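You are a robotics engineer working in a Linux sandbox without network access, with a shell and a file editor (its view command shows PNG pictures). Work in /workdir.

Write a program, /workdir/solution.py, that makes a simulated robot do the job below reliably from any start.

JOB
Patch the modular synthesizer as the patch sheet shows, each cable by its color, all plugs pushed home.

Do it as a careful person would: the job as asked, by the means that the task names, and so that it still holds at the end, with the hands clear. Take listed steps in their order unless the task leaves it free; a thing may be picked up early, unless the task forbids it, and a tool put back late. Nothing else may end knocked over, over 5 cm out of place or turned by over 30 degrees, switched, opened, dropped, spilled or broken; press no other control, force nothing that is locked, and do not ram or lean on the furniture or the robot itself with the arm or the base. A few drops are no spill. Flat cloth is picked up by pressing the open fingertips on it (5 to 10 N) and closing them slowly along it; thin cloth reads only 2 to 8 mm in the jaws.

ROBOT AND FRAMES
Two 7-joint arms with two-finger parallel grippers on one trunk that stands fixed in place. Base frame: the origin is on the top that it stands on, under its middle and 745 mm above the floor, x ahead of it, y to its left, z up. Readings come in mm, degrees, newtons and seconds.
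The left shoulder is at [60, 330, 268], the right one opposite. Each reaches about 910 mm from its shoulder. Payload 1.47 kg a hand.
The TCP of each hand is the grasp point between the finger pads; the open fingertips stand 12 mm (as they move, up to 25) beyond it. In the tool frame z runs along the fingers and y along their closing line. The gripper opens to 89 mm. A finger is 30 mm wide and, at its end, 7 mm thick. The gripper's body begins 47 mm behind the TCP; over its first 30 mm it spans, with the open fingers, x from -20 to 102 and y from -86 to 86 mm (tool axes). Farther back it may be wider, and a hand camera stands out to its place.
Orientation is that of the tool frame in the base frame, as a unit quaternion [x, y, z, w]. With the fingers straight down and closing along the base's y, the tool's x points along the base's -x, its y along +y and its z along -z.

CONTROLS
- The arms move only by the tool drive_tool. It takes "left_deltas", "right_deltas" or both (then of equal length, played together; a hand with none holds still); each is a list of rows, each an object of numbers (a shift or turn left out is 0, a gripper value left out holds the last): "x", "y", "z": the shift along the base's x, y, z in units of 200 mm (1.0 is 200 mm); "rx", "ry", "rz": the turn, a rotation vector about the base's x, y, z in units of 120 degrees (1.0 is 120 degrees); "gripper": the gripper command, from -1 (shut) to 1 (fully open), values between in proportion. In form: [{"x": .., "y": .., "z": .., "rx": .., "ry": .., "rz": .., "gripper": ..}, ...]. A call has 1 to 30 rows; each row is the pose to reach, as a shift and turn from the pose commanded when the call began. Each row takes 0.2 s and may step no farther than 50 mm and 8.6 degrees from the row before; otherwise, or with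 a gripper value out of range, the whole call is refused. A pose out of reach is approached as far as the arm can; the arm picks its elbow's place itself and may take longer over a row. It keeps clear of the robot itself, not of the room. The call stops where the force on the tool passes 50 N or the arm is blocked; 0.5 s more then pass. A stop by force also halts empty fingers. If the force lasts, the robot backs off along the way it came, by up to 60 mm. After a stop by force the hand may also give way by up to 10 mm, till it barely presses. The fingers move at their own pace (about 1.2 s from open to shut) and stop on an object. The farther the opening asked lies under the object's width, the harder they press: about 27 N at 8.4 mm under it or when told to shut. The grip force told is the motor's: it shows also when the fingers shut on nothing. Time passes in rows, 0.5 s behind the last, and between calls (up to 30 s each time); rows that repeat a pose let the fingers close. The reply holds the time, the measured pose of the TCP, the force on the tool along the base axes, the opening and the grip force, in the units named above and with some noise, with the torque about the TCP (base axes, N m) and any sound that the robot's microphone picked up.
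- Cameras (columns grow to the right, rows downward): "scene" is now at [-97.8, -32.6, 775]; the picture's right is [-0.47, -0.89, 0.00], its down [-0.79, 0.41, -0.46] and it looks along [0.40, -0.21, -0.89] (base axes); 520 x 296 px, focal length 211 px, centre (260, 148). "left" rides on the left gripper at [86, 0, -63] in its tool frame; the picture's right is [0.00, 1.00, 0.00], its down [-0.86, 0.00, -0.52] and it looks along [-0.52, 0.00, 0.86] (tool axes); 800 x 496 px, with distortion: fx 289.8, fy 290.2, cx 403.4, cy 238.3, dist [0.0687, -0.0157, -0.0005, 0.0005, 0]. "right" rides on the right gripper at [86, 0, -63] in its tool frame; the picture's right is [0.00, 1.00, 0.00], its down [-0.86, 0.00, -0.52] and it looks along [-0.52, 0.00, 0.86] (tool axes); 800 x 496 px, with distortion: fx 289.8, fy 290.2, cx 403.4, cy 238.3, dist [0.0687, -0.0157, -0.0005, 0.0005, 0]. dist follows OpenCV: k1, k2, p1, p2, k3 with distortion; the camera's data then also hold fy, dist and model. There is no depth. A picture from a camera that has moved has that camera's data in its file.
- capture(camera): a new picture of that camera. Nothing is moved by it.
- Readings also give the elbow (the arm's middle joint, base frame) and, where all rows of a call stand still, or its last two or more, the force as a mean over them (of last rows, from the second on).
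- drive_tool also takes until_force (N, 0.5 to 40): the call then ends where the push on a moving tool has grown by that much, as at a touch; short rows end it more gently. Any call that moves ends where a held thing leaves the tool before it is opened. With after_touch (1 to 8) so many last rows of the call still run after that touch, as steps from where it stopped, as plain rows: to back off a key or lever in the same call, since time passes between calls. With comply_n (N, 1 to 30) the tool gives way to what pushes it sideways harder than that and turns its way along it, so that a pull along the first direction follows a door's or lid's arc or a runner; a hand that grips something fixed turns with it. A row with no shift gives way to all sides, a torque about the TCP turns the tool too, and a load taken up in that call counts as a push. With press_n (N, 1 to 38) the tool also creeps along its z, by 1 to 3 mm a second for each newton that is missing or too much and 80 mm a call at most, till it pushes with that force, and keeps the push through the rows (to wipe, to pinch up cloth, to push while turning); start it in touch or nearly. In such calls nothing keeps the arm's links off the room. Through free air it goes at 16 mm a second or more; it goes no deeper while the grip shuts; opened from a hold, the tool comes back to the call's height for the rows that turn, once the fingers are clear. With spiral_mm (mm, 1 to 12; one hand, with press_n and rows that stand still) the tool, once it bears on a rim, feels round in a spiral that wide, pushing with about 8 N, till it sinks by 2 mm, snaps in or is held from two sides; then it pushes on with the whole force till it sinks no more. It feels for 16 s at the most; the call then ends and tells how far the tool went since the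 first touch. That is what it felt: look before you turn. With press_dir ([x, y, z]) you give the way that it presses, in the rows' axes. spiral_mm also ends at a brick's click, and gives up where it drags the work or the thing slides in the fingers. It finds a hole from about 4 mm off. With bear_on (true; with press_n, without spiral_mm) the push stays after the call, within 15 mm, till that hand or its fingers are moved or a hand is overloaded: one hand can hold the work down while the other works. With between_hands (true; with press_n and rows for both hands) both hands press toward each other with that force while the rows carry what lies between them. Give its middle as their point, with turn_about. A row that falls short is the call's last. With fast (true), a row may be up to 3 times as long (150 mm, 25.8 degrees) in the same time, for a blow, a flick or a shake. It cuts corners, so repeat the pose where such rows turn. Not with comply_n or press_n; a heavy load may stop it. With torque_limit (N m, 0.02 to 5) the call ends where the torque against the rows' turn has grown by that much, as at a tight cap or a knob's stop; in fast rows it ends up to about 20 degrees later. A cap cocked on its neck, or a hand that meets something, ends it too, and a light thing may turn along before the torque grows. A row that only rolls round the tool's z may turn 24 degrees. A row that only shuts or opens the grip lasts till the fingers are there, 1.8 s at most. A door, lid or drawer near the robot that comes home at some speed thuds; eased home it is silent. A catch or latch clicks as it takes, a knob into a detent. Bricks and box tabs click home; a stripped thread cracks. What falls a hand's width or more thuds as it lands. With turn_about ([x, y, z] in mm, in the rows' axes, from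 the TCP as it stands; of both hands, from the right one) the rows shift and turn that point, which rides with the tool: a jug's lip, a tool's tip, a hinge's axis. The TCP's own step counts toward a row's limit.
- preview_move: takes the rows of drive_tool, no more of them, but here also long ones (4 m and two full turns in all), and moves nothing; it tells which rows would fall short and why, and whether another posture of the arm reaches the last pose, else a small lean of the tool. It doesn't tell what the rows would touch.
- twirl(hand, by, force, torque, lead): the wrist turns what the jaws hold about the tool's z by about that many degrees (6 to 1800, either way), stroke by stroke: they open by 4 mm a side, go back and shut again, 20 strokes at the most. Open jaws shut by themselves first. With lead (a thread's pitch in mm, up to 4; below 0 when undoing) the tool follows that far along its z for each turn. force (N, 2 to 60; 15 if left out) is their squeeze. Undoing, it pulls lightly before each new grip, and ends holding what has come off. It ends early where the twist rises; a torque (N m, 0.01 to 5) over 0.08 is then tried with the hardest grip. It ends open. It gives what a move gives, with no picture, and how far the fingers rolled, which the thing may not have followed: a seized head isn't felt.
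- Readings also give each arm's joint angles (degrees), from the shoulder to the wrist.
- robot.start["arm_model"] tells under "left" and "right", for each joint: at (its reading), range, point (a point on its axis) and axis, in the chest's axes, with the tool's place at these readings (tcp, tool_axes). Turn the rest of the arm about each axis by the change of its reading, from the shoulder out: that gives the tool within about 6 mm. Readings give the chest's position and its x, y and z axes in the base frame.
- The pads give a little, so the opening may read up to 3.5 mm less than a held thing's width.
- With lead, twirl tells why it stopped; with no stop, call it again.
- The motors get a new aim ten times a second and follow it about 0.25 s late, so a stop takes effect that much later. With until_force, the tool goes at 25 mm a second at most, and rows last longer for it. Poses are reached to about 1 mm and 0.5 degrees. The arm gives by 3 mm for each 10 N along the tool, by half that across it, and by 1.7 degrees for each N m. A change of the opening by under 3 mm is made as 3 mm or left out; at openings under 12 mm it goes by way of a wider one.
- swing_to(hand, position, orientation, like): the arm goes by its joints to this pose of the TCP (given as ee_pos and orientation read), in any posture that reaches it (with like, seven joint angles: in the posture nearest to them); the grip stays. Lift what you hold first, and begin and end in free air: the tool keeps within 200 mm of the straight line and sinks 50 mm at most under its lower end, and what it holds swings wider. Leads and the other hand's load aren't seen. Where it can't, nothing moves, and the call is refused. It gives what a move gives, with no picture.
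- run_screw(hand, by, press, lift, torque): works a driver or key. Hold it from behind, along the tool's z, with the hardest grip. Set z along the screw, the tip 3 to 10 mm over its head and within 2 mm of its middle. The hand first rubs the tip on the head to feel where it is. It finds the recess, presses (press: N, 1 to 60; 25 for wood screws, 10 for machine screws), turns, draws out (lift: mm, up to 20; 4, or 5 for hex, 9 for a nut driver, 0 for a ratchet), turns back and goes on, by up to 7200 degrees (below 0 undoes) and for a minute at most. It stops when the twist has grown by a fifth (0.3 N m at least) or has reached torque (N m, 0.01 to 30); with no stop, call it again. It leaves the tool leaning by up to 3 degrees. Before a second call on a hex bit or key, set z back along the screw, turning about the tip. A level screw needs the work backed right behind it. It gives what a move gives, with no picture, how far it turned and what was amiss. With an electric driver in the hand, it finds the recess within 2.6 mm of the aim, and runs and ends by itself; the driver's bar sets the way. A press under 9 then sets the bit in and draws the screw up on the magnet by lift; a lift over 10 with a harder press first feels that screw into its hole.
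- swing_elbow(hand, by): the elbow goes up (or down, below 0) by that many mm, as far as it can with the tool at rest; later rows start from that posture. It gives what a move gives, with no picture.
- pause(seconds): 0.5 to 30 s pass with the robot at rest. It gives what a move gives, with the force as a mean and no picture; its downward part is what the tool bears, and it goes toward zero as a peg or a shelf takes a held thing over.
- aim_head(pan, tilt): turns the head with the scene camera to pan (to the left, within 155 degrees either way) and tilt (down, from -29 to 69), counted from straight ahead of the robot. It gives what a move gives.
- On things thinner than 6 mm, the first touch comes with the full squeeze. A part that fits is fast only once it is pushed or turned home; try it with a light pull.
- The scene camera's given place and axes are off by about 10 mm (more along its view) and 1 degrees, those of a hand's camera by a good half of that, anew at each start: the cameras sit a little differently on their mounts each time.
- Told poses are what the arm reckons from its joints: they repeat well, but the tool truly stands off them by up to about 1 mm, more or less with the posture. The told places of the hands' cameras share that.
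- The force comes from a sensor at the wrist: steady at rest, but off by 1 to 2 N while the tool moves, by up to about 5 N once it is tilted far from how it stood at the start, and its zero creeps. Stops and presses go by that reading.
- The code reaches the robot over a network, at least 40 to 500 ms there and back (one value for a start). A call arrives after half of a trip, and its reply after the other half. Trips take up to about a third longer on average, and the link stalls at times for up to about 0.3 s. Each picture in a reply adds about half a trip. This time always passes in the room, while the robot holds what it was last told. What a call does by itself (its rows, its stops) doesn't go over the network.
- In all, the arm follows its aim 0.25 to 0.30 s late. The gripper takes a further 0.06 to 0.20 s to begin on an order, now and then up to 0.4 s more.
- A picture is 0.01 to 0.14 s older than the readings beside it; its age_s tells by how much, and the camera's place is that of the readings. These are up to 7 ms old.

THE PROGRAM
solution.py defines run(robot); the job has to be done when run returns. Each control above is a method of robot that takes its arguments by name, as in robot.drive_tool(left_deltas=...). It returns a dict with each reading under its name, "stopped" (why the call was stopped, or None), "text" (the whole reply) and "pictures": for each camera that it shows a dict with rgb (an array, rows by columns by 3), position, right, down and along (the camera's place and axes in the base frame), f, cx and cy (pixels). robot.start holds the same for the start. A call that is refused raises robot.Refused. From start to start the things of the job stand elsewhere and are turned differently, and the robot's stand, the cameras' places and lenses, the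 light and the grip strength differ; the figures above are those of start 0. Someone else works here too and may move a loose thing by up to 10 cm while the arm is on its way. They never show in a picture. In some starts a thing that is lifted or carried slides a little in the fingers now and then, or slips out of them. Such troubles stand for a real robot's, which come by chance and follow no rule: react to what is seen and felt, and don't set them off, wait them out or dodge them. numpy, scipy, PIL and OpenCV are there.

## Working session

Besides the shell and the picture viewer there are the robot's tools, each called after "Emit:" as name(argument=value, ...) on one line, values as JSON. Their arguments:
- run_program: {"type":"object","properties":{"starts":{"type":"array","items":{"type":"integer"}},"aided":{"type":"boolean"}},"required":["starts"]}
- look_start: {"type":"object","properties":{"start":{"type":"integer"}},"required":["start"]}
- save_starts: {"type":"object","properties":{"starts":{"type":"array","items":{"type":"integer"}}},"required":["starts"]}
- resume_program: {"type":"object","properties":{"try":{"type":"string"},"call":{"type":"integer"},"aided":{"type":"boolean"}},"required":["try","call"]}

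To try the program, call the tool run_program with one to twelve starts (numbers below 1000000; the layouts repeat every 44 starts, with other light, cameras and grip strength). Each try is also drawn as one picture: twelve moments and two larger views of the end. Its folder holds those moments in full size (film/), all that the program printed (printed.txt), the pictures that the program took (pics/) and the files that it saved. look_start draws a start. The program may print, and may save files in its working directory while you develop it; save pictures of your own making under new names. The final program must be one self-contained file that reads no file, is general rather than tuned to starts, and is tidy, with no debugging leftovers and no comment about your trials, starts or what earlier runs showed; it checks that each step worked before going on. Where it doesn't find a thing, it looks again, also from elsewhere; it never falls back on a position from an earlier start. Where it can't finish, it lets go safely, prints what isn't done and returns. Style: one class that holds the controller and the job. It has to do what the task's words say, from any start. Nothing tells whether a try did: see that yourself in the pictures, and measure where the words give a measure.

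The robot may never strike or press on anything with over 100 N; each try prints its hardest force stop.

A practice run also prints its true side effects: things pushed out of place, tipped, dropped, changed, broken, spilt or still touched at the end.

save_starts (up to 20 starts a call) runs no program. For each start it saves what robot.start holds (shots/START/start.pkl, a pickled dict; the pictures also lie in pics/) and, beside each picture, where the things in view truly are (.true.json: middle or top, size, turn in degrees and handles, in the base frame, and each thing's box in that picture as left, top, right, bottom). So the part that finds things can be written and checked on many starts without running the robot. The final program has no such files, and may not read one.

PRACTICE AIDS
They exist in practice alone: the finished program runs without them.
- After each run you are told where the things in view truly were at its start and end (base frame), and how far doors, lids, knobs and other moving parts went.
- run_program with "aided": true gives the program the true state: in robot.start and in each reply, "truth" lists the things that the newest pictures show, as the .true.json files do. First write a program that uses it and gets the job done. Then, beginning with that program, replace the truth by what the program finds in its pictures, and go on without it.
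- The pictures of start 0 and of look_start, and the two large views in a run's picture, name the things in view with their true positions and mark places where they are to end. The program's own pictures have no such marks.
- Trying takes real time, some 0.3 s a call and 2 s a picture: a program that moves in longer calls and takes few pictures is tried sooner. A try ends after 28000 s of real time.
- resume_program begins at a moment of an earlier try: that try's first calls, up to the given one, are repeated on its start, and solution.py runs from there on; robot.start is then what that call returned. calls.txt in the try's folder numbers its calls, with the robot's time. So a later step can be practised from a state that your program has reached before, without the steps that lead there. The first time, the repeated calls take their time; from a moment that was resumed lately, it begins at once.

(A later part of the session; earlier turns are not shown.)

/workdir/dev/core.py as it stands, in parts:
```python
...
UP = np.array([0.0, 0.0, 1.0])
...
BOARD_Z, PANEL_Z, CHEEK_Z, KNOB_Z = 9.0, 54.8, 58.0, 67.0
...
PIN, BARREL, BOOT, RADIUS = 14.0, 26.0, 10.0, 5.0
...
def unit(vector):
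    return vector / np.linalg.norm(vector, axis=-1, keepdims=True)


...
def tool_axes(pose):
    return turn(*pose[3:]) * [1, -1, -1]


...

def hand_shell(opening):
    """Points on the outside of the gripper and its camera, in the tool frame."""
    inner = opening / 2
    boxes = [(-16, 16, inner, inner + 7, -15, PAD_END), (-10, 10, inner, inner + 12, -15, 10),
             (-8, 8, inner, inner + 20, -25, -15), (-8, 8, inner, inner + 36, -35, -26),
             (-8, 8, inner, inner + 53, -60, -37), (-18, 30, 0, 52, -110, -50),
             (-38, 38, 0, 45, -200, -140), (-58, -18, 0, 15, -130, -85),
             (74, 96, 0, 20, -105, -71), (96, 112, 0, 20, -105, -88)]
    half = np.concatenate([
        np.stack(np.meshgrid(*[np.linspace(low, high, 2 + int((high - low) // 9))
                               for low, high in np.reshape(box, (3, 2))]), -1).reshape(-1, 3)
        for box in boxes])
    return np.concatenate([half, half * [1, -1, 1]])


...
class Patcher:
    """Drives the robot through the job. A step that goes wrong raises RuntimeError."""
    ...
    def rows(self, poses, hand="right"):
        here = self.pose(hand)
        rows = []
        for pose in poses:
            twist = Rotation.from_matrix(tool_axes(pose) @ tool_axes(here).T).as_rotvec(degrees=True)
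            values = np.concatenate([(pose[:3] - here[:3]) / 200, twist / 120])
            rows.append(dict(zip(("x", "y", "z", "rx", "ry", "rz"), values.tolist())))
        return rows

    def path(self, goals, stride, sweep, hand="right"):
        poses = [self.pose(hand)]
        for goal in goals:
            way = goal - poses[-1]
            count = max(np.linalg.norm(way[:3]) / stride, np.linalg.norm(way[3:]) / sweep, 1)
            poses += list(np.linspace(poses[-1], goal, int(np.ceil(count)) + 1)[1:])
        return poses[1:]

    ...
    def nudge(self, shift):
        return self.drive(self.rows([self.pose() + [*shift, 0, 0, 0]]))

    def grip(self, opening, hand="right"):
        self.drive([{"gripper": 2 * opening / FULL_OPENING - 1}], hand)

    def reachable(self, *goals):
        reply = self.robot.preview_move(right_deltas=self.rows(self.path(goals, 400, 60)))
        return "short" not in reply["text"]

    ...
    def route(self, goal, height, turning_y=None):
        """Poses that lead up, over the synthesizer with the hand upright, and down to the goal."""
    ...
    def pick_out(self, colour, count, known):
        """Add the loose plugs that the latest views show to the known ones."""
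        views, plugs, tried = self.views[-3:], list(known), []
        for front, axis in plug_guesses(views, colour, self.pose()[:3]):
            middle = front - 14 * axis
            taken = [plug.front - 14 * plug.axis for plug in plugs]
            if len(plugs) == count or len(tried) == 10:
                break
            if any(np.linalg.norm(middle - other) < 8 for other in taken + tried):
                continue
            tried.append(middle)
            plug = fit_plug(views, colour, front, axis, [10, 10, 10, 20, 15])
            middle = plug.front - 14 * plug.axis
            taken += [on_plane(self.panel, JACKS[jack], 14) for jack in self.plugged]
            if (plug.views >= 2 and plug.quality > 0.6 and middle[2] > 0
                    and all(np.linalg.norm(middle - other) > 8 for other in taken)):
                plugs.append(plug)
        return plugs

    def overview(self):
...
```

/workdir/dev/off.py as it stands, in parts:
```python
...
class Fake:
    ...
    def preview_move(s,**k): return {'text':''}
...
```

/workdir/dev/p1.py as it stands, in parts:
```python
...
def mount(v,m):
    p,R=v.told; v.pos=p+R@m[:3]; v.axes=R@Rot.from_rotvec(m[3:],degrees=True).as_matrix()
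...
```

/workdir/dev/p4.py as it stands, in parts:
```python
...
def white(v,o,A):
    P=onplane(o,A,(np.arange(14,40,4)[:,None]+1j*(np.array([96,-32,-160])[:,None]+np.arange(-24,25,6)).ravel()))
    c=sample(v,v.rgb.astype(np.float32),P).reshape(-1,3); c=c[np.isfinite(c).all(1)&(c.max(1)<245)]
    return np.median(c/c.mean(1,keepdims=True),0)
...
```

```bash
                if self.wound(pose) is not None and self.is_clear(pose, margin, PANEL_Z):
                    return yaw
        return self.panel.yaw

    # ---- handling

    def take(self, plug, grasp):
        """Look at the plug from close by, lower the fingertips round it and shut them."""
        self.grip(PLUG_OPENING + 8)
        self.travel(raised(self.grasp_pose(plug, grasp), 35))
        seen = fit_plug([self.look()], plug.colour, plug.front, plug.axis, [6, 6, 0.1, 10, 0.5])
        pose = self.grasp_pose(seen, grasp)
        if seen.quality < 0.55 or pose is None:
            raise RuntimeError(f"the {plug.colour} plug isn't where it was")
        self.grip(PLUG_OPENING)
        self.move(raised(pose, 22), raised(pose, 9))
        self.feel(raised(pose, -5), 3.0, stride=1.5)
        self.nudge(0.8 * UP)
        self.grip(0)
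        pose = self.pose()
        front, axis = (np.array([seen.front - pose[:3], seen.axis]) @ tool_axes(pose)) * [1, 0, 1]
        self.held = SimpleNamespace(colour=plug.colour, front=front, axis=unit(axis))
        self.move(raised(pose, 30), stride=10)
        self.check_hold()

    def check_hold(self):
        if not 7 < self.reading["right_opening"] < 12:
            raise RuntimeError(f"the {self.held.colour} plug isn't in the fingers")

    def see_held(self, view):
        """Where the view shows the plug to be in the fingers."""
        pose = self.pose()
        axes = tool_axes(pose)
        plug = fit_plug([view], self.held.colour, pose[:3] + axes @ self.held.front,
                        axes @ self.held.axis, [5, 2, 0.3, 1, 0.5], upward=axes[:, 0])
        front, axis = (np.array([plug.front - pose[:3], plug.axis]) @ axes) * [1, 0, 1]
        return SimpleNamespace(colour=plug.colour, front=front, axis=unit(axis),
                               quality=plug.quality, change=plug.change)

    def carry(self, goal, anchor):
        """Take the held plug to the goal without pulling on its cable's other end."""
        poses = self.route(goal, TRAVEL_Z, anchor[1])
        for pose in poses[1:-2]:
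            slack = max(CABLE_SPAN ** 2 - np.sum((pose[:2] - anchor[:2]) ** 2), 0)
            pose[2] = np.clip(anchor[2] + np.sqrt(slack) - 20, TRAVEL_Z, 300)
        for pose in (poses[0], poses[-2]):
            slack = max(CABLE_SPAN ** 2 - np.sum((pose[:2] - anchor[:2]) ** 2), 0)
            pose[2] = np.clip(anchor[2] + np.sqrt(slack), 140, pose[2])
        self.move(*poses, stride=25)
        self.check_hold()

    def let_go(self):
        self.grip(PLUG_OPENING)
        self.held = None
        pose = self.pose()
        back = -20 * tool_axes(pose)[:, 2] + 45 * UP
        self.move(pose + [*back, 0, 0, 0], stride=15, tolerance=10)

    def lay_down(self, station, grasp, anchor):
        pose = self.grasp_pose(station, grasp)
        self.carry(raised(pose, 12), anchor)
        self.feel(raised(pose, -10), 3.0, stride=1.5)
        self.nudge(0.8 * UP)
        self.let_go()

    def aim(self, view, jack):
        """Where the view shows the jack to be, going by its neighbours if it is covered."""
        frame = plane(on_plane(self.panel, JACKS[jack]), self.panel.yaw)
        marks = find_rings(view, frame, lattice(62, 112, 0.25)) + JACKS[jack]
        offsets = [(abs(spot - JACKS[jack]), mark - spot) for spot in JACKS for mark in marks
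                   if abs(mark - spot) < 6]
        if not offsets:
            return None
        weights = [1 / (distance + 8) ** 2 for distance, _ in offsets]
        return on_plane(frame, np.average([offset for _, offset in offsets], weights=weights))

    def plug_in(self, jack, anchor):
        yaw = self.patching_yaw(jack)
        point = on_plane(self.panel, JACKS[jack])
        hover = self.seated_pose(point + (PIN + 22) * UP, yaw)
        before = self.seated_pose(on_plane(self.panel, -60 + 1j * JACKS[jack].imag, PIN + 45), yaw)
        self.carry(before, anchor)
        self.move(raised(hover, 20), hover, stride=15)
        view = self.look()
        self.held = self.see_held(view)
        seen = self.aim(view, jack)
        point = point if seen is None else seen
        self.move(self.seated_pose(point + (PIN + 4) * UP, yaw), stride=10)
        self.move(self.seated_pose(point + (PIN + 3) * UP, yaw))
        seated = self.seated_pose(point, yaw)
        self.feel(raised(seated, PIN - 6), 6.0, stride=1.0)
        if self.pose()[2] - seated[2] > PIN - 3.5:
            self.look()
            self.drive([{}] * 3, press_n=10, press_dir=[0, 0, -1], spiral_mm=4)
            if self.pose()[2] - seated[2] > PIN - 3.5:
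                raise RuntimeError("the pin doesn't find the jack")
        snapped = False
        for _ in range(14):
            reply = self.nudge([*(self.force()[:2] * 0.08), -2.0])
            snapped |= "snap" in str(reply.get("heard"))
            if self.force()[2] > (18 if snapped else 40) or reply["stopped"]:
                break
        self.nudge(0.18 * self.force()[2] * UP)
        self.plugged[jack] = colour = self.held.colour
        self.let_go()
        plug = fit_plug([self.look()], colour, point, -UP, [5, 1, 0.3, 1, 1], upward=self.panel.axes[:, 0])
        return snapped, plug

    # ---- the job

    def advance(self, colour):
        """Make the next move with the cable: plug one end in, or lay one end somewhere better."""
        jacks = [jack for jack in self.patch[colour] if jack not in self.plugged]
        plugs = self.find_plugs(colour, len(jacks))
        if len(plugs) < len(jacks):
            raise RuntimeError(f"a {colour} plug isn't found")
        fixed = [on_plane(self.panel, JACKS[jack], BARREL + BOOT)
                 for jack in self.patch[colour] if jack in self.plugged]
        anchors = fixed or [boot_end(plug) for plug in plugs[::-1]]
        target = JACKS[jacks].mean()
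        ends = sorted(zip(plugs, anchors), key=lambda end: -abs(in_plane(self.panel, end[0].front) - target))
        for plug, anchor in ends:
            spans = abs(JACKS[jacks] - in_plane(self.panel, anchor))
            if (fixed or spans.min() < CABLE_SPAN) and self.can_take(plug, PATCHING_GRASP):
                self.take(plug, PATCHING_GRASP)
                self.last_seen[colour] = in_plane(self.panel, anchor).imag
                self.plug_in(jacks[spans.argmin()], anchor)
                return
        for plug, anchor in ends:
            plan = self.plan_carry(plug, anchor, jacks)
            if plan:
                grasp, station = plan
                self.take(plug, grasp)
                self.lay_down(station, grasp, anchor)
                laid = [station.front] if fixed else [station.front, anchor]
                self.last_seen[colour] = in_plane(self.panel, np.array(laid)).imag.mean()
                return
        raise RuntimeError(f"no {colour} plug can be taken")

    def recover(self):
        pose = self.pose()
        if self.held is not None:
            self.let_go()
        self.move(make_pose([*pose[:2], max(pose[2], TRAVEL_Z)], *pose[3:5]), tolerance=50)

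    def run(self):
        self.read_sheet()
        self.calibrate()
        self.overview()
        order = sorted(self.patch, key=lambda colour: (JACKS[self.patch[colour]].real.min(),
                                                       abs(np.diff(JACKS[self.patch[colour]])[0])))
        for colour in order:
            for _ in range(7):
                if all(jack in self.plugged for jack in self.patch[colour]):
                    break
                try:
                    self.advance(colour)
                except RuntimeError as trouble:
                    print(trouble)
                    self.recover()
        self.travel(raised(self.vantage(0), 60))


def run(robot):
    Patcher(robot).run()
E
cat > dev/off.py <<'E'
# offline helpers
import pickle,sys,json,glob,os,time
sys.path.insert(0,'/workdir/dev')
from core import *
np.set_printoptions(suppress=True,linewidth=200,precision=2)
START=pickle.load(open('/workdir/shots/0/start.pkl','rb'))
class Fake:
    start=START
    def capture(s,camera): return {'pictures':{camera:s.pic}}
    def preview_move(s,**k): return {'text':''}
def patcher(): return Patcher(Fake())
def see(P,f,hand='right'):
    d=pickle.load(open(f,'rb')) if isinstance(f,str) else f
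    P.robot.pic=d; P.reading=d['state']; v=P.look(hand); v.truth=d.get('truth'); return v
STARTS=(0,2,3,5,6,7,10,11,13,16,27,30)
E
cat > dev/t1.py <<'E'
from off import *
CAL=pickle.load(open('/workdir/tmp/cal.pkl','rb'))
for s in STARTS:
    P=patcher(); f=f'/workdir/runs/008_start{s}/%s.pkl'; t=time.time()
    for n in ('l0','l1'):
        v=see(P,f%n,'left'); r=P.read_diagram(v); print(s,n,r if r!={'red': [5, 6], 'yellow': [7, 10], 'green': [9, 14], 'blue': [2, 13], 'pink': [0, 8]} else 'ok',P.sheet and (P.sheet.origin.round(),P.sheet.yaw),[(t['centre'],t['yaw']+90) for t in v.truth if 'sheet' in t['name']],round(time.time()-t,1))
    x=CAL[s]; P.mount['right']=x[4:]; P.panel=plane(x[:3],x[3])
    v=see(P,f%'r1'); P.white['right']=colour_cast(v,P.sight_panel(v))
    P.views=[see(P,f%'r4'),see(P,f%'r5')]
    for c in ('green','red','pink'):
        t=time.time(); pl=P.pick_out(c,2,[]); out=[]
        for p in pl:
            T=min([t for v in P.views for t in v.truth if t['name']==c+' synth plug'],key=lambda t:np.linalg.norm(t['centre']-p.front))
            out.append(f"{(p.front-11*p.axis-T['centre']).round(1)} {wrap(bearing(p.axis)-T['yaw']-270):.1f} {p.axis[2]*57:.1f} q{p.quality:.2f}")
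        print('   ',c,out,round(time.time()-t,1))
E
cd dev; python3 t1.py
```

```text
0 l0 ok (array([ 551., -241.,  162.]), 6) [([563.0, -238.0, 133.0], 6.0)] 3.1
0 l1 ok (array([ 551., -241.,  161.]), 6) [([563.0, -238.0, 133.0], 6.0)] 5.2
    green ['[1.3 1.1 1. ] -0.1 -0.1 q1.00', '[1.2 1.2 0.6] -0.1 0.7 q1.00'] 1.3
    red ['[1.3 1.2 0.2] -0.3 0.5 q1.00', '[1.3 1.1 0.4] -0.3 0.6 q1.00'] 1.3
    pink ['[ 1.1  1.  -0.3] -0.3 0.7 q0.95', '[1.3 1.2 0.2] -0.3 0.4 q0.97'] 1.3
2 l0 ok (array([ 553., -169.,  166.]), 0) [([571.0, -158.0, 133.0], -2.0)] 2.3
2 l1 ok (array([ 560., -167.,  162.]), 0) [([571.0, -158.0, 133.0], -2.0)] 4.1
    green ['[ 0.8 -1.4  2.2] 0.1 -1.6 q0.99', '[ 0.6 -1.   1.4] 0.2 -1.0 q0.99'] 1.3
    red ['[ 0.2 -1.6  0. ] 0.5 -1.4 q0.98', '[ 0.4 -0.8  0.5] 0.4 -1.1 q0.98'] 1.3
    pink ['[ 1.1 -1.5  0.3] 0.7 -0.7 q0.96', '[ 0.9 -1.3  0.2] 0.9 -1.4 q0.96'] 1.3
3 l0 ok (array([ 551., -129.,  154.]), 0) [([561.0, -131.0, 133.0], -3.0)] 2.3
3 l1 ok (array([ 556., -127.,  151.]), 0) [([561.0, -131.0, 133.0], -3.0)] 5.0
    green ['[ 0.1 -0.6 -0.1] 0.8 -0.7 q0.99', '[-0.  -0.6 -0.1] 0.7 -0.9 q0.99'] 1.4
    red ['[ 0.5 -0.7 -1. ] 0.8 -0.6 q0.98', '[ 0.6 -0.7 -0.9] 0.8 -0.3 q0.99'] 1.3
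    pink ['[ 0.8 -0.9 -0.9] 1.1 -0.6 q0.97', '[ 0.7 -1.  -0.9] 0.9 -0.4 q0.97'] 1.3
5 l0 ok (array([ 572., -212.,  149.]), 0) [([575.0, -214.0, 133.0], 1.0)] 3.0
5 l1 ok (array([ 568., -212.,  150.]), 0) [([575.0, -214.0, 133.0], 1.0)] 5.2
    green ['[-1.5 -1.   3.1] -0.6 -4.3 q0.99', '[-0.7 -2.   3.9] -1.2 -4.1 q0.98'] 1.3
    red ['[-1.9 -0.9  1.3] 0.6 -3.2 q0.99', '[-1.3 -0.4  1.5] 0.1 -4.3 q0.99'] 1.3
    pink ['[-1.4 -0.5  1.6] 0.7 -1.6 q0.97', '[-1.  -0.3  1.3] 1.2 -2.3 q0.97'] 1.3
6 l0 ok (array([ 551., -213.,  162.]), 0) [([570.0, -214.0, 133.0], -2.0)] 1.9
6 l1 ok (array([ 555., -213.,  161.]), 0) [([570.0, -214.0, 133.0], -2.0)] 3.5
    green ['[0.9 1.2 0.8] 0.4 -0.8 q0.99', '[0.5 1.4 0.7] 0.5 -0.4 q0.99'] 1.3
    red ['[ 1.   1.5 -0.1] 0.4 -0.5 q0.99', '[ 1.3  1.4 -0.2] 0.5 -0.4 q0.99'] 1.4
    pink ['[1.6 1.7 0.4] 0.9 -0.7 q0.95', '[1.4 1.9 0.5] 0.8 -0.9 q0.95'] 1.3
7 l0 ok (array([ 564., -309.,  153.]), 0) [([574.0, -302.0, 133.0], -1.0)] 3.0
7 l1 ok (array([ 565., -310.,  153.]), 0) [([574.0, -302.0, 133.0], -1.0)] 4.9
    green ['[0.5 1.  1.8] -0.2 -0.6 q1.00', '[0.2 0.7 2.1] -0.3 -1.1 q1.00'] 1.4
    red ['[0.8 1.  1.2] -0.1 -0.5 q0.99', '[0.  1.3 1.4] 0.1 -0.7 q0.99'] 1.3
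    pink ['[0.3 1.5 1.8] 0.3 -0.9 q0.98', '[0.4 1.7 1.6] 0.4 -0.9 q0.98'] 1.4
10 l0 ok (array([ 551., -123.,  153.]), 6) [([559.0, -117.0, 133.0], 3.0)] 2.4
10 l1 ok (array([ 555., -122.,  149.]), 6) [([559.0, -117.0, 133.0], 3.0)] 4.8
    green ['[-0.1 -1.8 -0.1] -0.4 -1.9 q0.99', '[ 0.4 -1.8  0.1] -0.1 -1.7 q0.99'] 1.4
    red ['[ 0.3 -1.8 -0.2] 0.4 -1.2 q0.99', '[-0.2 -1.9 -0.2] 0.2 -1.3 q0.99'] 1.3
    pink ['[ 0.1 -1.7  0.4] 1.1 -1.5 q0.97', '[ 0.6 -1.8  0.3] 0.9 -1.4 q0.97'] 1.3
11 l0 ok (array([ 569., -195.,  154.]), 0) [] 2.2
11 l1 ok (array([ 567., -196.,  159.]), 0) [] 4.0
    green ['[0.3 1.2 0.1] -0.4 0.1 q1.00', '[0.8 1.3 0.1] 0.6 -0.0 q0.99'] 1.3
    red ['[ 0.3  1.3 -0.2] -0.6 0.0 q0.99', '[ 0.8  1.4 -0.3] 0.4 -0.2 q0.99'] 1.3
    pink ['[0.3 1.5 0.2] -0.4 -0.2 q0.96', '[0.8 1.7 0.4] 0.6 0.0 q0.96'] 1.3
13 l0 ok (array([ 575., -214.,  154.]), 0) [([577.0, -218.0, 133.0], 0.0)] 2.6
13 l1 ok (array([ 574., -214.,  154.]), 0) [([577.0, -218.0, 133.0], 0.0)] 4.6
    green ['[2.2 1.3 0.1] -0.0 -1.4 q0.99', '[1.5 1.5 0.2] 0.1 -1.2 q0.99'] 1.3
    red ['[ 1.3  1.9 -0.3] 0.4 -1.8 q0.98', '[ 1.9  1.6 -0.2] 0.2 -1.1 q0.98'] 1.3
    pink ['[ 1.4  2.  -0. ] 0.6 -1.0 q0.93', '[0.8 2.3 0.3] 0.6 -1.0 q0.95'] 1.3
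16 l0 ok (array([ 561., -341.,  144.]), 0) [] 2.7
16 l1 ok (array([ 559., -340.,  143.]), 0) [([566.0, -338.0, 133.0], 0.0)] 4.7
    green ['[0.7 1.8 2.7] -0.3 -0.3 q1.00', '[0.9 1.4 3.1] -0.2 -0.1 q1.00'] 1.3
    red ['[1.5 2.2 1.1] -0.3 -0.4 q0.98', '[1.6 1.9 1.5] -0.4 0.1 q0.98'] 1.3
    pink ['[1.3 2.2 1.2] -0.4 -0.1 q0.97', '[1.3 2.6 1.4] -0.2 -0.2 q0.97'] 1.3
27 l0 ok (array([ 556., -175.,  148.]), 0) [] 2.5
27 l1 ok (array([ 553., -175.,  148.]), 0) [] 4.8
    green ['[ 1.3 -0.9  0.6] -0.1 -1.0 q1.00', '[ 1.7 -1.1  1. ] -0.2 -1.6 q1.00'] 1.3
    red ['[ 1.8 -0.6 -0.1] -0.5 0.8 q0.99', '[ 1.  -0.9 -0.2] -0.2 0.9 q0.99'] 1.3
    pink ['[ 1.5 -0.7  0.2] -0.4 0.7 q0.96', '[ 1.3 -0.5  0.4] -0.4 0.5 q0.96'] 1.2
30 l0 ok (array([ 539., -226.,  168.]), -6) [([565.0, -226.0, 133.0], -4.0)] 2.2
30 l1 ok (array([ 538., -226.,  170.]), -6) [([565.0, -226.0, 133.0], -4.0)] 3.8
    green ['[ 0.8 -0.9  0.6] -0.2 -0.4 q1.00', '[ 0.8 -1.   1. ] -0.3 -0.9 q1.00'] 1.3
    red ['[ 1.1 -1.  -0. ] -0.1 -0.4 q0.99', '[ 1.2 -0.9 -0.1] -0.0 -0.7 q0.99'] 1.2
    pink ['[ 1.4 -0.9  0.5] 0.5 -1.1 q0.98', '[ 1.3 -0.9  0.5] 0.2 -0.8 q0.98'] 1.2
```

```bash
cd /workdir; cat > dev/e6.py <<'E'


def run(robot):
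    P=Patcher(robot)
    for goal in ([270,-400,230,-90,0,0],[200,-330,35,-90,0,0],[250,-340,35,-179,-60,0],[250,-600,35,-179,-60,0],[200,-20,35,180,-60,0],[180,110,35,180,0,0]):
        g=np.array(goal,float)
        r=robot.preview_move(right_deltas=P.rows(P.path(P.route(g,230),400,60)))
        print(goal,{k:v for k,v in r.items() if k!='pictures'})
E
cat dev/core.py dev/e6.py > solution.py
```

```text
(no output)
```

Emit:
run_program(starts=[0], aided=true)

```text
start 0: the program ran to its end; ended at 1 s after 6 calls; force stops 0; side effects: none; picture: runs/009_start0/film.png
truly, at the start (base frame, mm): red synth cable middle [294.0, 29.0, 11.0]; yellow synth cable middle [311.0, -563.0, 11.0]; yellow synth plug middle [201.0, -549.0, 14.0], turned -88.0 degrees; yellow synth plug middle [202.0, -583.0, 14.0], turned -88.0 degrees; green synth cable middle [292.0, 97.0, 11.0]; green synth plug middle [182.0, 111.0, 14.0], turned -88.0 degrees; blue synth cable middle [312.0, -631.0, 11.0]; blue synth plug middle [203.0, -617.0, 14.0], turned -88.0 degrees; blue synth plug middle [204.0, -651.0, 14.0], turned -88.0 degrees; pink synth cable middle [296.0, -39.0, 11.0]; patch sheet middle [563.0, -238.0, 133.0], turned -84.0 degrees; synth kit board middle [282.0, -269.0, 5.0], turned -88.0 degrees
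truly, at the end (base frame, mm): red synth cable middle [294.0, 29.0, 11.0]; yellow synth cable middle [311.0, -563.0, 11.0]; yellow synth plug middle [201.0, -549.0, 14.0], turned -88.0 degrees; yellow synth plug middle [202.0, -583.0, 14.0], turned -88.0 degrees; green synth cable middle [292.0, 97.0, 11.0]; green synth plug middle [182.0, 111.0, 14.0], turned -88.0 degrees; blue synth cable middle [312.0, -631.0, 11.0]; blue synth plug middle [203.0, -617.0, 14.0], turned -88.0 degrees; blue synth plug middle [204.0, -651.0, 14.0], turned -88.0 degrees; pink synth cable middle [296.0, -39.0, 11.0]; patch sheet middle [563.0, -238.0, 133.0], turned -84.0 degrees; synth kit board middle [282.0, -269.0, 5.0], turned -88.0 degrees
: 0, 'foot_top_z': [0.0, 265.0]}, {'name': 'synth kit board', 'centre': [282.0, -269.0, 5.0], 'size': [800.0, 270.0, 9.0], 'yaw': -88.0, 'tilt': 0, 'foot_top_z': [0.0, 9.0]}]}
[180, 110, 35, 180, 0, 0] {'stopped': None, 'text': "right hand would fall short: row 6, 7, 8, 9, 10 (row 6: the arm would meet the robot's body; short by 17.0 mm and 91.0 degrees; another posture of the arm reaches the last pose)", 'right hand would fall short': "row 6, 7, 8, 9, 10 (row 6: the arm would meet the robot's body; short by 17.0 mm and 91.0 degrees; another posture of the arm reaches the last pose)", 'truth': [{'name': 'red synth cable', 'centre': [294.0, 29.0, 11.0], 'corners': [[208.0, 10.0, 14.0], [370.0, 20.0, 11.0], [370.0, 43.0, 11.0], [207.0, 43.0, 14.0]], 'top_z': 14.0}, {'name': 'yellow synth cable', 'centre': [311.0, -563.0, 11.0], 'corners': [[225.0, -582.0, 14.0], [388.0, -572.0, 11.0], [385.0, -545.0, 11.0], [224.0, -548.0, 14.0]], 'top_z': 14.0}, {'name': 'yellow synth plug', 'centre': [201.0, -549.0, 14.0], 'size': [10.0, 10.0, 50.0], 'yaw': -88.0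, 'tilt': 90, 'foot_top_z': [9.0, 19.0]}, {'name': 'yellow synth plug', 'centre': [202.0, -583.0, 14.0], 'size': [10.0, 10.0, 50.0], 'yaw': -88.0, 'tilt': 90, 'foot_top_z': [9.0, 19.0]}, {'name': 'green synth cable', 'centre': [292.0, 97.0, 11.0], 'corners': [[206.0, 77.0, 14.0], [366.0, 90.0, 11.0], [364.0, 113.0, 11.0], [205.0, 111.0, 14.0]], 'top_z': 14.0}, {'name': 'green synth plug', 'centre': [182.0, 111.0, 14.0], 'size': [10.0, 10.0, 50.0], 'yaw': -88.0, 'tilt': 90, 'foot_top_z': [9.0, 19.0]}, {'name': 'blue synth cable', 'centre': [312.0, -631.0, 11.0], 'corners': [[227.0, -650.0, 14.0], [385.0, -642.0, 11.0], [381.0, -613.0, 11.0], [226.0, -616.0, 14.0]], 'top_z': 14.0}, {'name': 'blue synth plug', 'centre': [203.0, -617.0, 14.0], 'size': [10.0, 10.0, 50.0], 'yaw': -88.0, 'tilt': 90, 'foot_top_z': [9.0, 19.0]}, {'name': 'blue synth plug', 'centre': [204.0, -651.0, 14.0], 'size': [10.0, 10.0, 50.0], 'yaw': -88.0, 'tilt': 90, 'foot_top_z': [9.0, 19.0]}, {'name': 'pink synth cable', 'centre': [296.0, -39.0, 11.0], 'corners': [[210.0, -58.0, 14.0], [368.0, -50.0, 11.0], [364.0, -22.0, 11.0], [209.0, -25.0, 14.0]], 'top_z': 14.0}, {'name': 'patch sheet', 'centre': [563.0, -238.0, 133.0], 'size': [420.0, 193.0, 265.0], 'yaw': -84.0, 'tilt': 0, 'foot_top_z': [0.0, 265.0]}, {'name': 'synth kit board', 'centre': [282.0, -269.0, 5.0], 'size': [800.0, 270.0, 9.0], 'yaw': -88.0, 'tilt': 0, 'foot_top_z': [0.0, 9.0]}]}
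```

```bash
cd /workdir; sed "s/'truth'.*//" runs/009_start0/printed.txt | cut -c1-420
```

```text
[270, -400, 230, -90, 0, 0] {'stopped': None, 'text': 'every row is in reach', 'every row is in reach': '', 
[200, -330, 35, -90, 0, 0] {'stopped': None, 'text': "right hand would fall short: row 5, 6 (row 5: the arm would meet the robot's body; short by 22.0 mm and 0.0 degrees; no clear posture reaches the last pose from here; it does with the tool turned by [0.0, 30.0, 0.0] degrees about the base axes)", 'right hand would fall short': "row 5, 6 (row 5: the arm would meet the robot's body; short by 22.0 mm and 0.0 degrees;
[250, -340, 35, -179, -60, 0] {'stopped': None, 'text': 'every row is in reach', 'every row is in reach': '', 
[250, -600, 35, -179, -60, 0] {'stopped': None, 'text': 'every row is in reach', 'every row is in reach': '', 
[200, -20, 35, 180, -60, 0] {'stopped': None, 'text': "right hand would fall short: row 6, 7, 8, 9, 10 (row 6: the arm would meet the robot's body; short by 13.0 mm and 84.0 degrees; another posture of the arm reaches the last pose)", 'right hand would fall short': "row 6, 7, 8, 9, 10 (row 6: the arm would meet the robot's body; short by 13.0 mm and 84.0 degrees; another posture of the arm reaches the last pose)", 
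[180, 110, 35, 180, 0, 0] {'stopped': None, 'text': "right hand would fall short: row 6, 7, 8, 9, 10 (row 6: the arm would meet the robot's body; short by 17.0 mm and 91.0 degrees; another posture of the arm reaches the last pose)", 'right hand would fall short': "row 6, 7, 8, 9, 10 (row 6: the arm would meet the robot's body; short by 17.0 mm and 91.0 degrees; another posture of the arm reaches the last pose)", 
```

```bash
cd /workdir; python3 - <<'E'
s=open('dev/core.py').read()
s=s.replace('''        rows = []
        for pose in poses:
            twist = Rotation.from_matrix(tool_axes(pose) @ tool_axes(here).T).as_rotvec(degrees=True)
''','''        rows, twist = [], np.zeros(3)
        for pose in poses:
            short = Rotation.from_matrix(tool_axes(pose) @ tool_axes(here).T).as_rotvec(degrees=True)
            twist = min(short, short - 360 * unit(short + 1e-9), key=lambda way: np.linalg.norm(way - twist))
''')
s=s.replace('''        return "short" not in reply["text"]''','''        return "fall short" not in reply["text"]''')
s=s.replace('''                plugs.append(plug)
        return plugs
''','''                plugs.append(settled(plug))
        return plugs
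''')
s=s.replace('''def hand_shell(''','''def settled(plug):
    """The plug put flat on the table, the board or the panel, if it is seen about so."""
    for floor in (0, BOARD_Z, PANEL_Z):
        if abs((plug.front - 14 * plug.axis)[2] - floor - RADIUS) < 4 and abs(plug.axis[2]) < 0.1:
            plug.front[2], plug.axis = floor + RADIUS, unit(plug.axis * [1, 1, 0])
    return plug


def hand_shell(''')
s=s.replace('''        self.nudge(0.8 * UP)
        self.grip(0)
        pose = self.pose()
''','''        seen.front[2] += np.clip(self.pose()[2] - pose[2], -2, 2)
        self.nudge(0.8 * UP)
        self.grip(0)
        pose = self.pose()
''')
open('dev/core.py','w').write(s)
E
cat > dev/log.py <<'E'


import pickle as _pk, traceback as _tb, time as _time
np.set_printoptions(suppress=True, linewidth=220, precision=1)
_LOG = open('log.txt', 'w')
def _log(*a): print(*a, file=_LOG, flush=True)
def _short(v):
    if isinstance(v, SimpleNamespace):
        return '{' + ' '.join(f'{k}={_short(x)}' for k, x in vars(v).items() if k in ('colour', 'front', 'axis', 'quality', 'views', 'change', 'origin', 'yaw')) + '}'
    if isinstance(v, np.ndarray): return str(np.round(v, 3).tolist()) if v.shape == (3,) and abs(np.linalg.norm(v) - 1) < 1e-3 else str(v)
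    if isinstance(v, (list, tuple)): return '(' + ', '.join(map(_short, v)) + ')'
    if isinstance(v, float): return f'{v:.2f}'
    return str(v)
class _Robot:
    def __init__(s, r): s.r = r; s.start = r.start; s.n = 0; s.pics = 0; s.last = r.start; s.truth = None
    def __getattr__(s, name):
        def call(**k):
            rep = getattr(s.r, name)(**k); s.n += 1
            if name == 'capture':
                s.pics += 1; s.truth = rep.get('truth')
                _log(f'   #{s.n} PIC {s.pics} {k["camera"]}')
                _pk.dump(dict({a: b for a, b in rep['pictures'][k['camera']].items() if a != 'rgb'}, truth=s.truth, state={a: b for a, b in s.last.items() if a not in ('pictures', 'arm_model', 'truth')}), open(f'p{s.n}.pkl', 'wb'))
            elif name == 'preview_move':
                if 'short' in rep['text']: _log(f'   #{s.n} preview', rep['text'][29:130])
            else:
                s.last = rep; h = 'left' if 'left_deltas' in k else 'right'
                e = Rotation.from_matrix(Rotation.from_quat(rep[h + '_orientation']).as_matrix() * [1, -1, -1]).as_euler('ZYX', degrees=True)
                _log(f'   #{s.n} t{rep["time_s"]:.0f} {h[0]}{len(k.get(h+"_deltas",[]))}', np.array(rep[h + '_ee_pos']), e, 'F', np.array(rep[h + '_contact_force']), 'o', rep[h + '_opening'], 'q', np.round(rep[h + '_joint angles']).astype(int).tolist(), {a: b for a, b in k.items() if 'deltas' not in a} or '', rep['stopped'] or '', rep.get('heard') or '')
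            return rep
        return call
def _traced(name):
    f = getattr(Patcher, name)
    def g(s, *a, **k):
        if name in _ENTER: _log('>', name, _short([x for x in a if not hasattr(x, 'rgb')]))
        r = f(s, *a, **k)
        if r is not None or name not in _ENTER: _log('<', name, _short(r))
        if name == 'calibrate': _log('  panel', _short(s.panel), 'mount', np.round(s.mount['right'], 2).tolist(), 'white', s.white['right'].round(2).tolist())
        if name == 'overview': _log('  seen', s.last_seen)
        if name == 'take': _log('  held', _short(s.held))
        if name in ('find_plugs', 'see_held', 'plug_in') and s.robot.truth:
            c = a[0] if name == 'find_plugs' else s.held.colour if s.held else s.plugged.get(a[0])
            _log('  truth', [(t['centre'], t['yaw'], t['tilt']) for t in s.robot.truth if t['name'] == f'{c} synth plug'])
        return r
    setattr(Patcher, name, g)
_ENTER = ('advance', 'take', 'lay_down', 'plug_in', 'recover', 'push_home', 'rake', 'press_again', 'tug')
for _n in _ENTER + ('calibrate', 'overview', 'find_plugs', 'plan_carry', 'see_held', 'aim', 'patching_yaw', 'check_seat', 'cover'):
    if hasattr(Patcher, _n): _traced(_n)
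def print(*a, _p=print, **k):
    _p(*a, **k)
    if 'file' not in k: _p('!!', *a, file=_LOG, flush=True)
def run(robot):
    p = Patcher(_Robot(robot))
    try: p.run()
    except Exception:
        _log(_tb.format_exc()); raise
    finally:
        _pk.dump({k: v for k, v in vars(p).items() if k in ('mount', 'white', 'panel', 'sheet', 'patch', 'plugged')}, open('state.pkl', 'wb'))
E
cat dev/core.py dev/log.py > solution.py; ls runs/008_start0/pics; cat runs/008_start0/calls.txt | head -8
```

```text
000_left.json
000_left.png
000_right.json
000_right.png
000_scene.json
000_scene.png
003_left.json
003_left.png
006_left.json
006_left.png
010_right.json
010_right.png
012_right.json
012_right.png
015_right.json
015_right.png
017_right.json
017_right.png
020_right.json
020_right.png
022_right.json
022_right.png
1 1.4 s drive_tool
2 3.2 s drive_tool
3 3.4 s capture
4 5.3 s drive_tool
5 5.4 s capture
6 10.2 s drive_tool
7 12.3 s drive_tool
8 12.4 s capture
```

Emit:
run_program(starts=[0], aided=true)

```text
start 0: the program ran to its end; ended at 892 s after 634 calls; force stops 0; side effects: none; picture: runs/010_start0/film.png
truly, at the start (base frame, mm): red synth cable middle [294.0, 29.0, 11.0]; yellow synth cable middle [311.0, -563.0, 11.0]; yellow synth plug middle [201.0, -549.0, 14.0], turned -88.0 degrees; yellow synth plug middle [202.0, -583.0, 14.0], turned -88.0 degrees; green synth cable middle [292.0, 97.0, 11.0]; green synth plug middle [182.0, 111.0, 14.0], turned -88.0 degrees; blue synth cable middle [312.0, -631.0, 11.0]; blue synth plug middle [203.0, -617.0, 14.0], turned -88.0 degrees; blue synth plug middle [204.0, -651.0, 14.0], turned -88.0 degrees; pink synth cable middle [296.0, -39.0, 11.0]; patch sheet middle [563.0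, -238.0, 133.0], turned -84.0 degrees; synth kit board middle [282.0, -269.0, 5.0], turned -88.0 degrees
truly, at the end (base frame, mm): red synth cable middle [293.0, 28.0, 11.0]; red synth plug middle [183.0, 40.0, 14.0], turned -89.0 degrees; red synth plug middle [185.0, 9.0, 14.0], turned -89.0 degrees; yellow synth cable middle [209.0, -453.0, 79.0]; yellow synth plug middle [197.0, -536.0, 22.0], turned -165.0 degrees; yellow synth plug middle [254.0, -446.0, 65.0], turned 82.0 degrees; green synth cable middle [280.0, -35.0, 30.0]; green synth plug middle [219.0, -154.0, 60.0], turned 153.0 degrees; green synth plug middle [182.0, 62.0, 14.0], turned 58.0 degrees; blue synth cable middle [165.0, -444.0, 32.0]; blue synth plug middle [170.0, -581.0, 14.0], turned 1.0 degrees; blue synth plug middle [220.0, -405.0, 61.0], turned 54.0 degrees; pink synth cable middle [224.0, -151.0, 72.0]; pink synth plug middle [246.0, -126.0, 68.0], turned 83.0 degrees; pink synth plug middle [180.0, -72.0, 24.0], turned 34.0 degrees; modular synthesizer middle [258.0, -302.0, 38.0], turned -88.0 degrees
truly, parts that move: piano eighth octave c key slides from 0 (shut) to 10 (open) mm: -0 at the start, -0 to -0 on the way, -0 at the end; piano seventh octave b key slides from 0 (shut) to 10 (open) mm: -0 at the start, -0 to -0 on the way, -0 at the end; piano seventh octave a key slides from 0 (shut) to 10 (open) mm: -0 at the start, -0 to -0 on the way, -0 at the end; piano seventh octave g key slides from 0 (shut) to 10 (open) mm: -0 at the start, -0 to -0 on the way, -0 at the end; piano seventh octave a sharp key slides from 0 (shut) to 10 (open) mm: -0 at the start, -0 to -0 on the way, -0 at the end; piano seventh octave g sharp key slides from 0 (shut) to 10 (open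) mm: -0 at the start, -0 to -0 on the way, -0 at the end; piano seventh octave f key slides from 0 (shut) to 10 (open) mm: -0 at the start, -0 to -0 on the way, -0 at the end
the green plug isn't in the fingers
the green plug isn't in the fingers
the green plug isn't in the fingers
the green plug isn't in the fingers
the green plug isn't in the fingers
the green plug isn't in the fingers
the blue plug isn't in the fingers
the blue plug isn't where it was
the blue plug isn't where it was
the right hand didn't get there (stopped in row 3 (right hand): the held thing left the tool; the commanded pose is now the measured one)
no blue plug can be taken
the red plug isn't in the fingers
the red plug isn't in the fingers
the red plug isn't in the fingers
the red plug isn't in the fingers
the red plug isn't in the fingers
the red plug isn't in the fingers
the red plug isn't in the fingers
no yellow plug can be taken
no yellow plug can be taken
no yellow plug can be taken
no yellow plug can be taken
no yellow plug can be taken
no yellow plug can be taken
no pink plug can be taken
no pink plug can be taken
no pink plug can be taken
no pink plug can be taken
no pink plug can be taken
no pink plug can be taken
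```

```bash
cd /workdir; cut -c1-210 runs/010_start0/log.txt | sed -n 1,85p
```

```text
   #1 t1 l3 [519.1 -25.9 380.6] [179.9   0.    0.1] F [0.2 0.1 0.1] o 88.7 q [24, 27, 23, 57, -10, 97, -137]   
   #2 t3 l7 [ 300.  -129.4  379.1] [-179.7   25.1   -0. ] F [ 0.2 -0.1  0. ] o 88.7 q [38, 1, 35, 96, -25, 77, -102]   
   #3 PIC 1 left
   #4 t7 l3 [ 319.8 -220.6  380.7] [179.8  24.7  -0.1] F [ 1.1 -0.1  0.4] o 88.7 q [49, 24, 36, 69, -39, 88, -98]   
   #5 PIC 2 left
   #6 t13 l16 [330.  400.9 400. ] [-100.     0.3   -0. ] F [0.2 0.1 0.1] o 88.7 q [10, -38, -15, 120, -9, 97, -103]   
   #7 t18 r22 [ 271.4 -432.5  229.4] [-89.9  -0.4  -0.1] F [-0.2 -0.2  0.2] o 88.7 q [-44, -52, 14, 156, 11, 75, 52]   
   #8 t19 r2 [ 275.1 -400.7  230.7] [-90.    0.2   0.3] F [-0.2 -0.2  0.1] o 88.7 q [-41, -55, 17, 157, 15, 78, 56]   
   #9 PIC 3 right
   #10 t21 r3 [ 285.  -358.1  134.8] [-85.2   0.3  -0.4] F [ 0.1 -0.2  0.3] o 88.7 q [-32, -50, 27, 169, 24, 61, 59]   
   #11 PIC 4 right
   #12 t25 r13 [ 285.8 -299.1  130.3] [ 0.5 29.9  0.4] F [ 0.2 -0.5 -0.1] o 88.7 q [-16, -14, 21, 147, 7, 76, -1]   
   #13 PIC 5 right
   #14 t27 r4 [ 291.  -298.1  150. ] [-0.1  5.2  0.1] F [-0.1 -0.2  0.2] o 88.7 q [-12, -43, 20, 163, 15, 64, -5]   
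   #15 PIC 6 right
   #16 t30 r12 [ 285.2 -238.8  135.1] [84.7 -0.  -0.3] F [ 0.2 -0.4  0.2] o 88.7 q [14, -42, 10, 168, 8, 54, -69]   
   #17 PIC 7 right
< calibrate None
  panel {origin=[ 251.2 -300.9   54.7] yaw=1.71} mount [-2.36, -2.18, -1.04, -0.12, 0.48, 0.07] white [1.090000033378601, 0.9900000095367432, 0.9200000166893005]
   #18 t35 r20 [288.3 -39.3 284.7] [0.  0.1 0.3] F [ 0.  -0.1  0.3] o 88.7 q [-7, -34, 47, 128, 25, 78, 29]   
   #19 PIC 8 right
   #20 t40 r16 [ 303.8 -560.3  285.2] [ 0.  -0.2 -0.2] F [-0.1 -0.2  0.1] o 88.7 q [-21, -30, -18, 134, -9, 75, -34]   
   #21 PIC 9 right
< overview None
  seen {'red': np.float64(332.0), 'yellow': np.float64(-262.0), 'green': np.float64(401.0), 'blue': np.float64(-331.0), 'pink': np.float64(263.0)}
> advance (green)
   #22 t44 r18 [285.6  57.3 215.4] [ 0.1 -0.   0.1] F [-0.2  0.   0. ] o 88.7 q [-18, -13, 74, 122, 15, 62, 48]   
   #23 PIC 10 right
   #24 t46 r5 [282.8 146.1 214.5] [0. 0. 0.] F [ 0.  -0.1  0.2] o 88.7 q [-57, -25, 112, 104, 25, 68, 48]   
   #25 PIC 11 right
< find_plugs ({colour=green front=[173.7  78.1  14. ] axis=[-1.0, -0.025, 0.0] views=2 quality=0.9974411 change=[-2.4  0.5  0.3  1.4  1.4]}, {colour=green front=[173. 112.  14.] axis=[-0.999, -0.034, 0.0] views
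  truth [([182.0, 111.0, 14.0], -88.0, 90), ([183.0, 77.0, 14.0], -88.0, 90)]
< plan_carry ((0, 0, 14.00), {front=[ 226.1 -195.6   59.8] axis=[0.03, -1.0, 0.0]})
> take ({colour=green front=[173. 112.  14.] axis=[-0.999, -0.034, 0.0] views=2 quality=0.9990028 change=[-3.2  1.1  0.7  1.9  1.8]}, (0, 0, 14.00))
   #35 t50 r1 [282.9 145.8 214.6] [0.  0.  0.1] F [ 0.  -0.2  0.3] o 32.5 q [-57, -25, 112, 104, 25, 68, 48]   
   #36 t55 r22 [265.1 125.6 230. ] [145.7   0.1  -0. ] F [ 0.  -0.3  0.5] o 32.5 q [-63, -9, 126, 110, 8, 65, -86]   
   #37 t58 r11 [187.8 112.   68.7] [-178.5    0.1    0.1] F [ 0.  -0.4  0.1] o 32.5 q [-65, -17, 139, 130, 18, 39, -120]   
   #38 PIC 12 right
   #39 t59 r1 [187.4 112.   68.6] [-178.4    0.1    0. ] F [ 0.1 -0.3  0.2] o 24.5 q [-65, -17, 139, 130, 18, 39, -120]   
   #40 t60 r2 [187.7 112.5  43.1] [-178.5    0.1    0. ] F [ 0.4 -0.5  0. ] o 24.5 q [-67, -21, 142, 130, 22, 36, -124]   
   #41 t63 r10 [187.5 111.9  34.2] [-178.4   -0.3   -0.1] F [-0.1 -0.3  2.7] o 24.5 q [-68, -22, 143, 130, 24, 34, -126] {'until_force': 3.0} stopped in row 10 (right hand): the force on the tool changed by as 
   #42 t64 r1 [187.6 111.9  35. ] [-178.4   -0.3   -0.2] F [0.1 0.1 0.1] o 24.5 q [-68, -22, 143, 130, 24, 35, -126]   
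   #43 t65 r1 [187.5 111.7  34.7] [-178.2   -0.3   -0.2] F [-0.1 -0.1  0.3] o 9.2 q [-68, -22, 143, 130, 24, 34, -126]   
   #44 t67 r3 [187.3 111.3  64.9] [-178.2   -0.3   -0.2] F [ 0.  -0.3  0.1] o 9.2 q [-65, -18, 139, 130, 19, 38, -122]   
  held {colour=green front=[13.6  0.  20.6] axis=[1.0, 0.0, 0.006]}
> lay_down ({front=[ 226.1 -195.6   59.8] axis=[0.03, -1.0, 0.0]}, (0, 0, 14.00), [209.7  79.   14. ])
   #45 t72 r22 [265.5  57.  272.4] [101.7   0.1  -0.1] F [-0.2 -0.1  0.3] o 9.5 q [-70, 11, 135, 118, -8, 70, -33]   
   #46 t77 r22 [265.2  38.9 270.5] [-59.2   0.    0.3] F [ 0.2 -0.2  0.3] o 9.5 q [-86, 12, 150, 121, -7, 69, 126]   
   #47 t81 r17 [ 224.7 -182.    91.2] [-88.1  -0.1  -0.2] F [ 0.4 -0.2  0.3] o 9.5 q [-110, 46, 144, 174, -33, 52, 153]   
   #48 t84 r15 [ 225.9 -181.4   79.8] [-88.5   0.   -0.2] F [-0.1  0.1  0.1] o 9.5 q [-110, 43, 143, 175, -34, 48, 154] {'until_force': 3.0} stopped in row 11 (right hand): the force on the tool changed by as m
   #49 t84 r1 [ 225.7 -181.5   80.7] [-88.5   0.   -0.2] F [0.3 0.1 0.1] o 9.5 q [-110, 44, 143, 175, -34, 48, 154]   
   #50 t86 r1 [ 225.7 -181.5   80.7] [-88.5   0.   -0.2] F [0.2 0.  0.2] o 24.5 q [-110, 44, 143, 175, -34, 48, 154]   
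   #51 t87 r5 [ 225.5 -181.7  145.5] [-88.5   0.   -0.2] F [ 0.2 -0.1  0.1] o 24.5 q [-109, 56, 149, 168, -28, 66, 153]   
> advance (green)
   #52 t91 r17 [ 290.9 -101.   215.2] [0.1 0.2 0.1] F [ 0.2 -0.4  0. ] o 24.5 q [-74, 47, 129, 143, -36, 75, 77]   
   #53 PIC 13 right
   #54 t94 r5 [287.  -10.6 214.7] [ 0.1 -0.2  0.1] F [ 0.1 -0.2  0.1] o 24.5 q [-57, 31, 120, 132, -29, 67, 79]   
   #55 PIC 14 right
< find_plugs ({colour=green front=[170.4  61.4  14. ] axis=[-0.961, 0.275, -0.0] views=2 quality=0.9884752 change=[-3.5 -0.3 -0.9 -1.  -4.2]}, {colour=green front=[ 193.4 -145.3   59.8] axis=[-0.194, -0.981, -0
  truth [([217.0, -188.0, 61.0], 6.0, 77), ([181.0, 56.0, 14.0], 72.0, 88)]
< plan_carry ((0, -14, 14.00), {front=[ 212.2 -255.6   59.8] axis=[-0.23, -0.973, 0.0]})
> take ({colour=green front=[170.4  61.4  14. ] axis=[-0.961, 0.275, -0.0] views=2 quality=0.9884752 change=[-3.5 -0.3 -0.9 -1.  -4.2]}, (0, -14, 14.00))
   #65 t97 r1 [287.  -10.8 214.7] [ 0.1 -0.2  0.1] F [ 0.2 -0.1  0. ] o 32.5 q [-57, 31, 120, 133, -29, 67, 79]   
   #66 t102 r22 [265.   34.5 229.9] [149.1   0.3   0.2] F [-0.1 -0.3 -0.4] o 32.5 q [-26, 55, 110, 123, -50, 87, -48]   
   #67 t104 r8 [184.   56.6  72. ] [164.  -14.3   0. ] F [ 0.3 -0.3  0.2] o 32.5 q [-19, 69, 89, 135, -64, 66, -54]   
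   #68 PIC 15 right
   #69 t106 r1 [184.3  56.7  72.4] [164.  -14.2  -0.2] F [0.5 0.  0.5] o 24.5 q [-19, 69, 89, 135, -64, 66, -54]   
   #70 t107 r2 [186.   57.1  46.2] [162.8 -14.3   0.1] F [-0.2  0.   1.1] o 24.5 q [-18, 70, 85, 135, -67, 63, -52]   
   #71 t108 r10 [186.4  57.1  46.1] [162.7 -14.2   0.1] F [ 0.2 -0.5  1.1] o 24.5 q [-18, 69, 85, 135, -67, 63, -52] {'until_force': 3.0} stopped in row 3 (right hand): the force on the tool changed by as much 
   #72 t109 r1 [186.5  57.   46.9] [162.7 -14.3   0.1] F [ 0.5  0.  -0.1] o 24.5 q [-18, 69, 85, 135, -67, 63, -53]   
   #73 t110 r1 [186.6  57.   46.9] [162.7 -14.2   0.1] F [0. 0. 0.] o 0.0 q [-18, 69, 85, 135, -67, 63, -53]   
   #74 t112 r4 [186.2  56.2  77.4] [162.7 -14.2   0.1] F [0.5 0.2 0. ] o 0.0 q [-19, 68, 90, 135, -62, 65, -53]   
!! the green plug isn't in the fingers
> recover ()
   #75 t113 r1 [186.4  56.2  76.2] [162.7 -14.2   0.1] F [0.3 0.2 0.1] o 24.0 q [-19, 68, 90, 135, -62, 65, -53]   
   #76 t114 r5 [191.2  55.3 141.5] [162.7 -14.2  -0.1] F [0.2 0.  0.1] o 24.0 q [-22, 66, 100, 132, -54, 72, -55]   
   #77 t116 r2 [186.1  55.9 184.8] [162.7 -14.2  -0.1] F [ 0.3  0.1 -0.1] o 24.0 q [-22, 65, 106, 130, -49, 77, -55]   
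> advance (green)
   #78 t120 r22 [264.8  24.4 229.6] [29.7  0.2  0.1] F [0.1 0.1 0. ] o 24.0 q [-46, 31, 115, 127, -29, 70, 54]   
   #79 t122 r6 [287.1   6.3 215.5] [0.  0.  0.1] F [ 0.  -0.1  0.3] o 24.0 q [-54, 27, 117, 130, -27, 66, 78]   
   #80 PIC 16 right
   #81 t124 r5 [289.8 -83.3 215.4] [ 0.1 -0.   0.2] F [-0.2  0.  -0.2] o 24.0 q [-71, 44, 128, 141, -35, 73, 78]   
   #82 PIC 17 right
< find_plugs ({colour=green front=[170.9  62.1  14. ] axis=[-0.956, 0.294, -0.0] views=2 quality=0.98893386 change=[-4.2 -0.3 -0.3 -2.1 -2.9]}, {colour=green front=[ 190.3 -150.1   59.8] axis=[-0.554, 0.833, -0
  truth [([217.0, -188.0, 61.0], 6.0, 77), ([181.0, 57.0, 14.0], 71.0, 89)]
```

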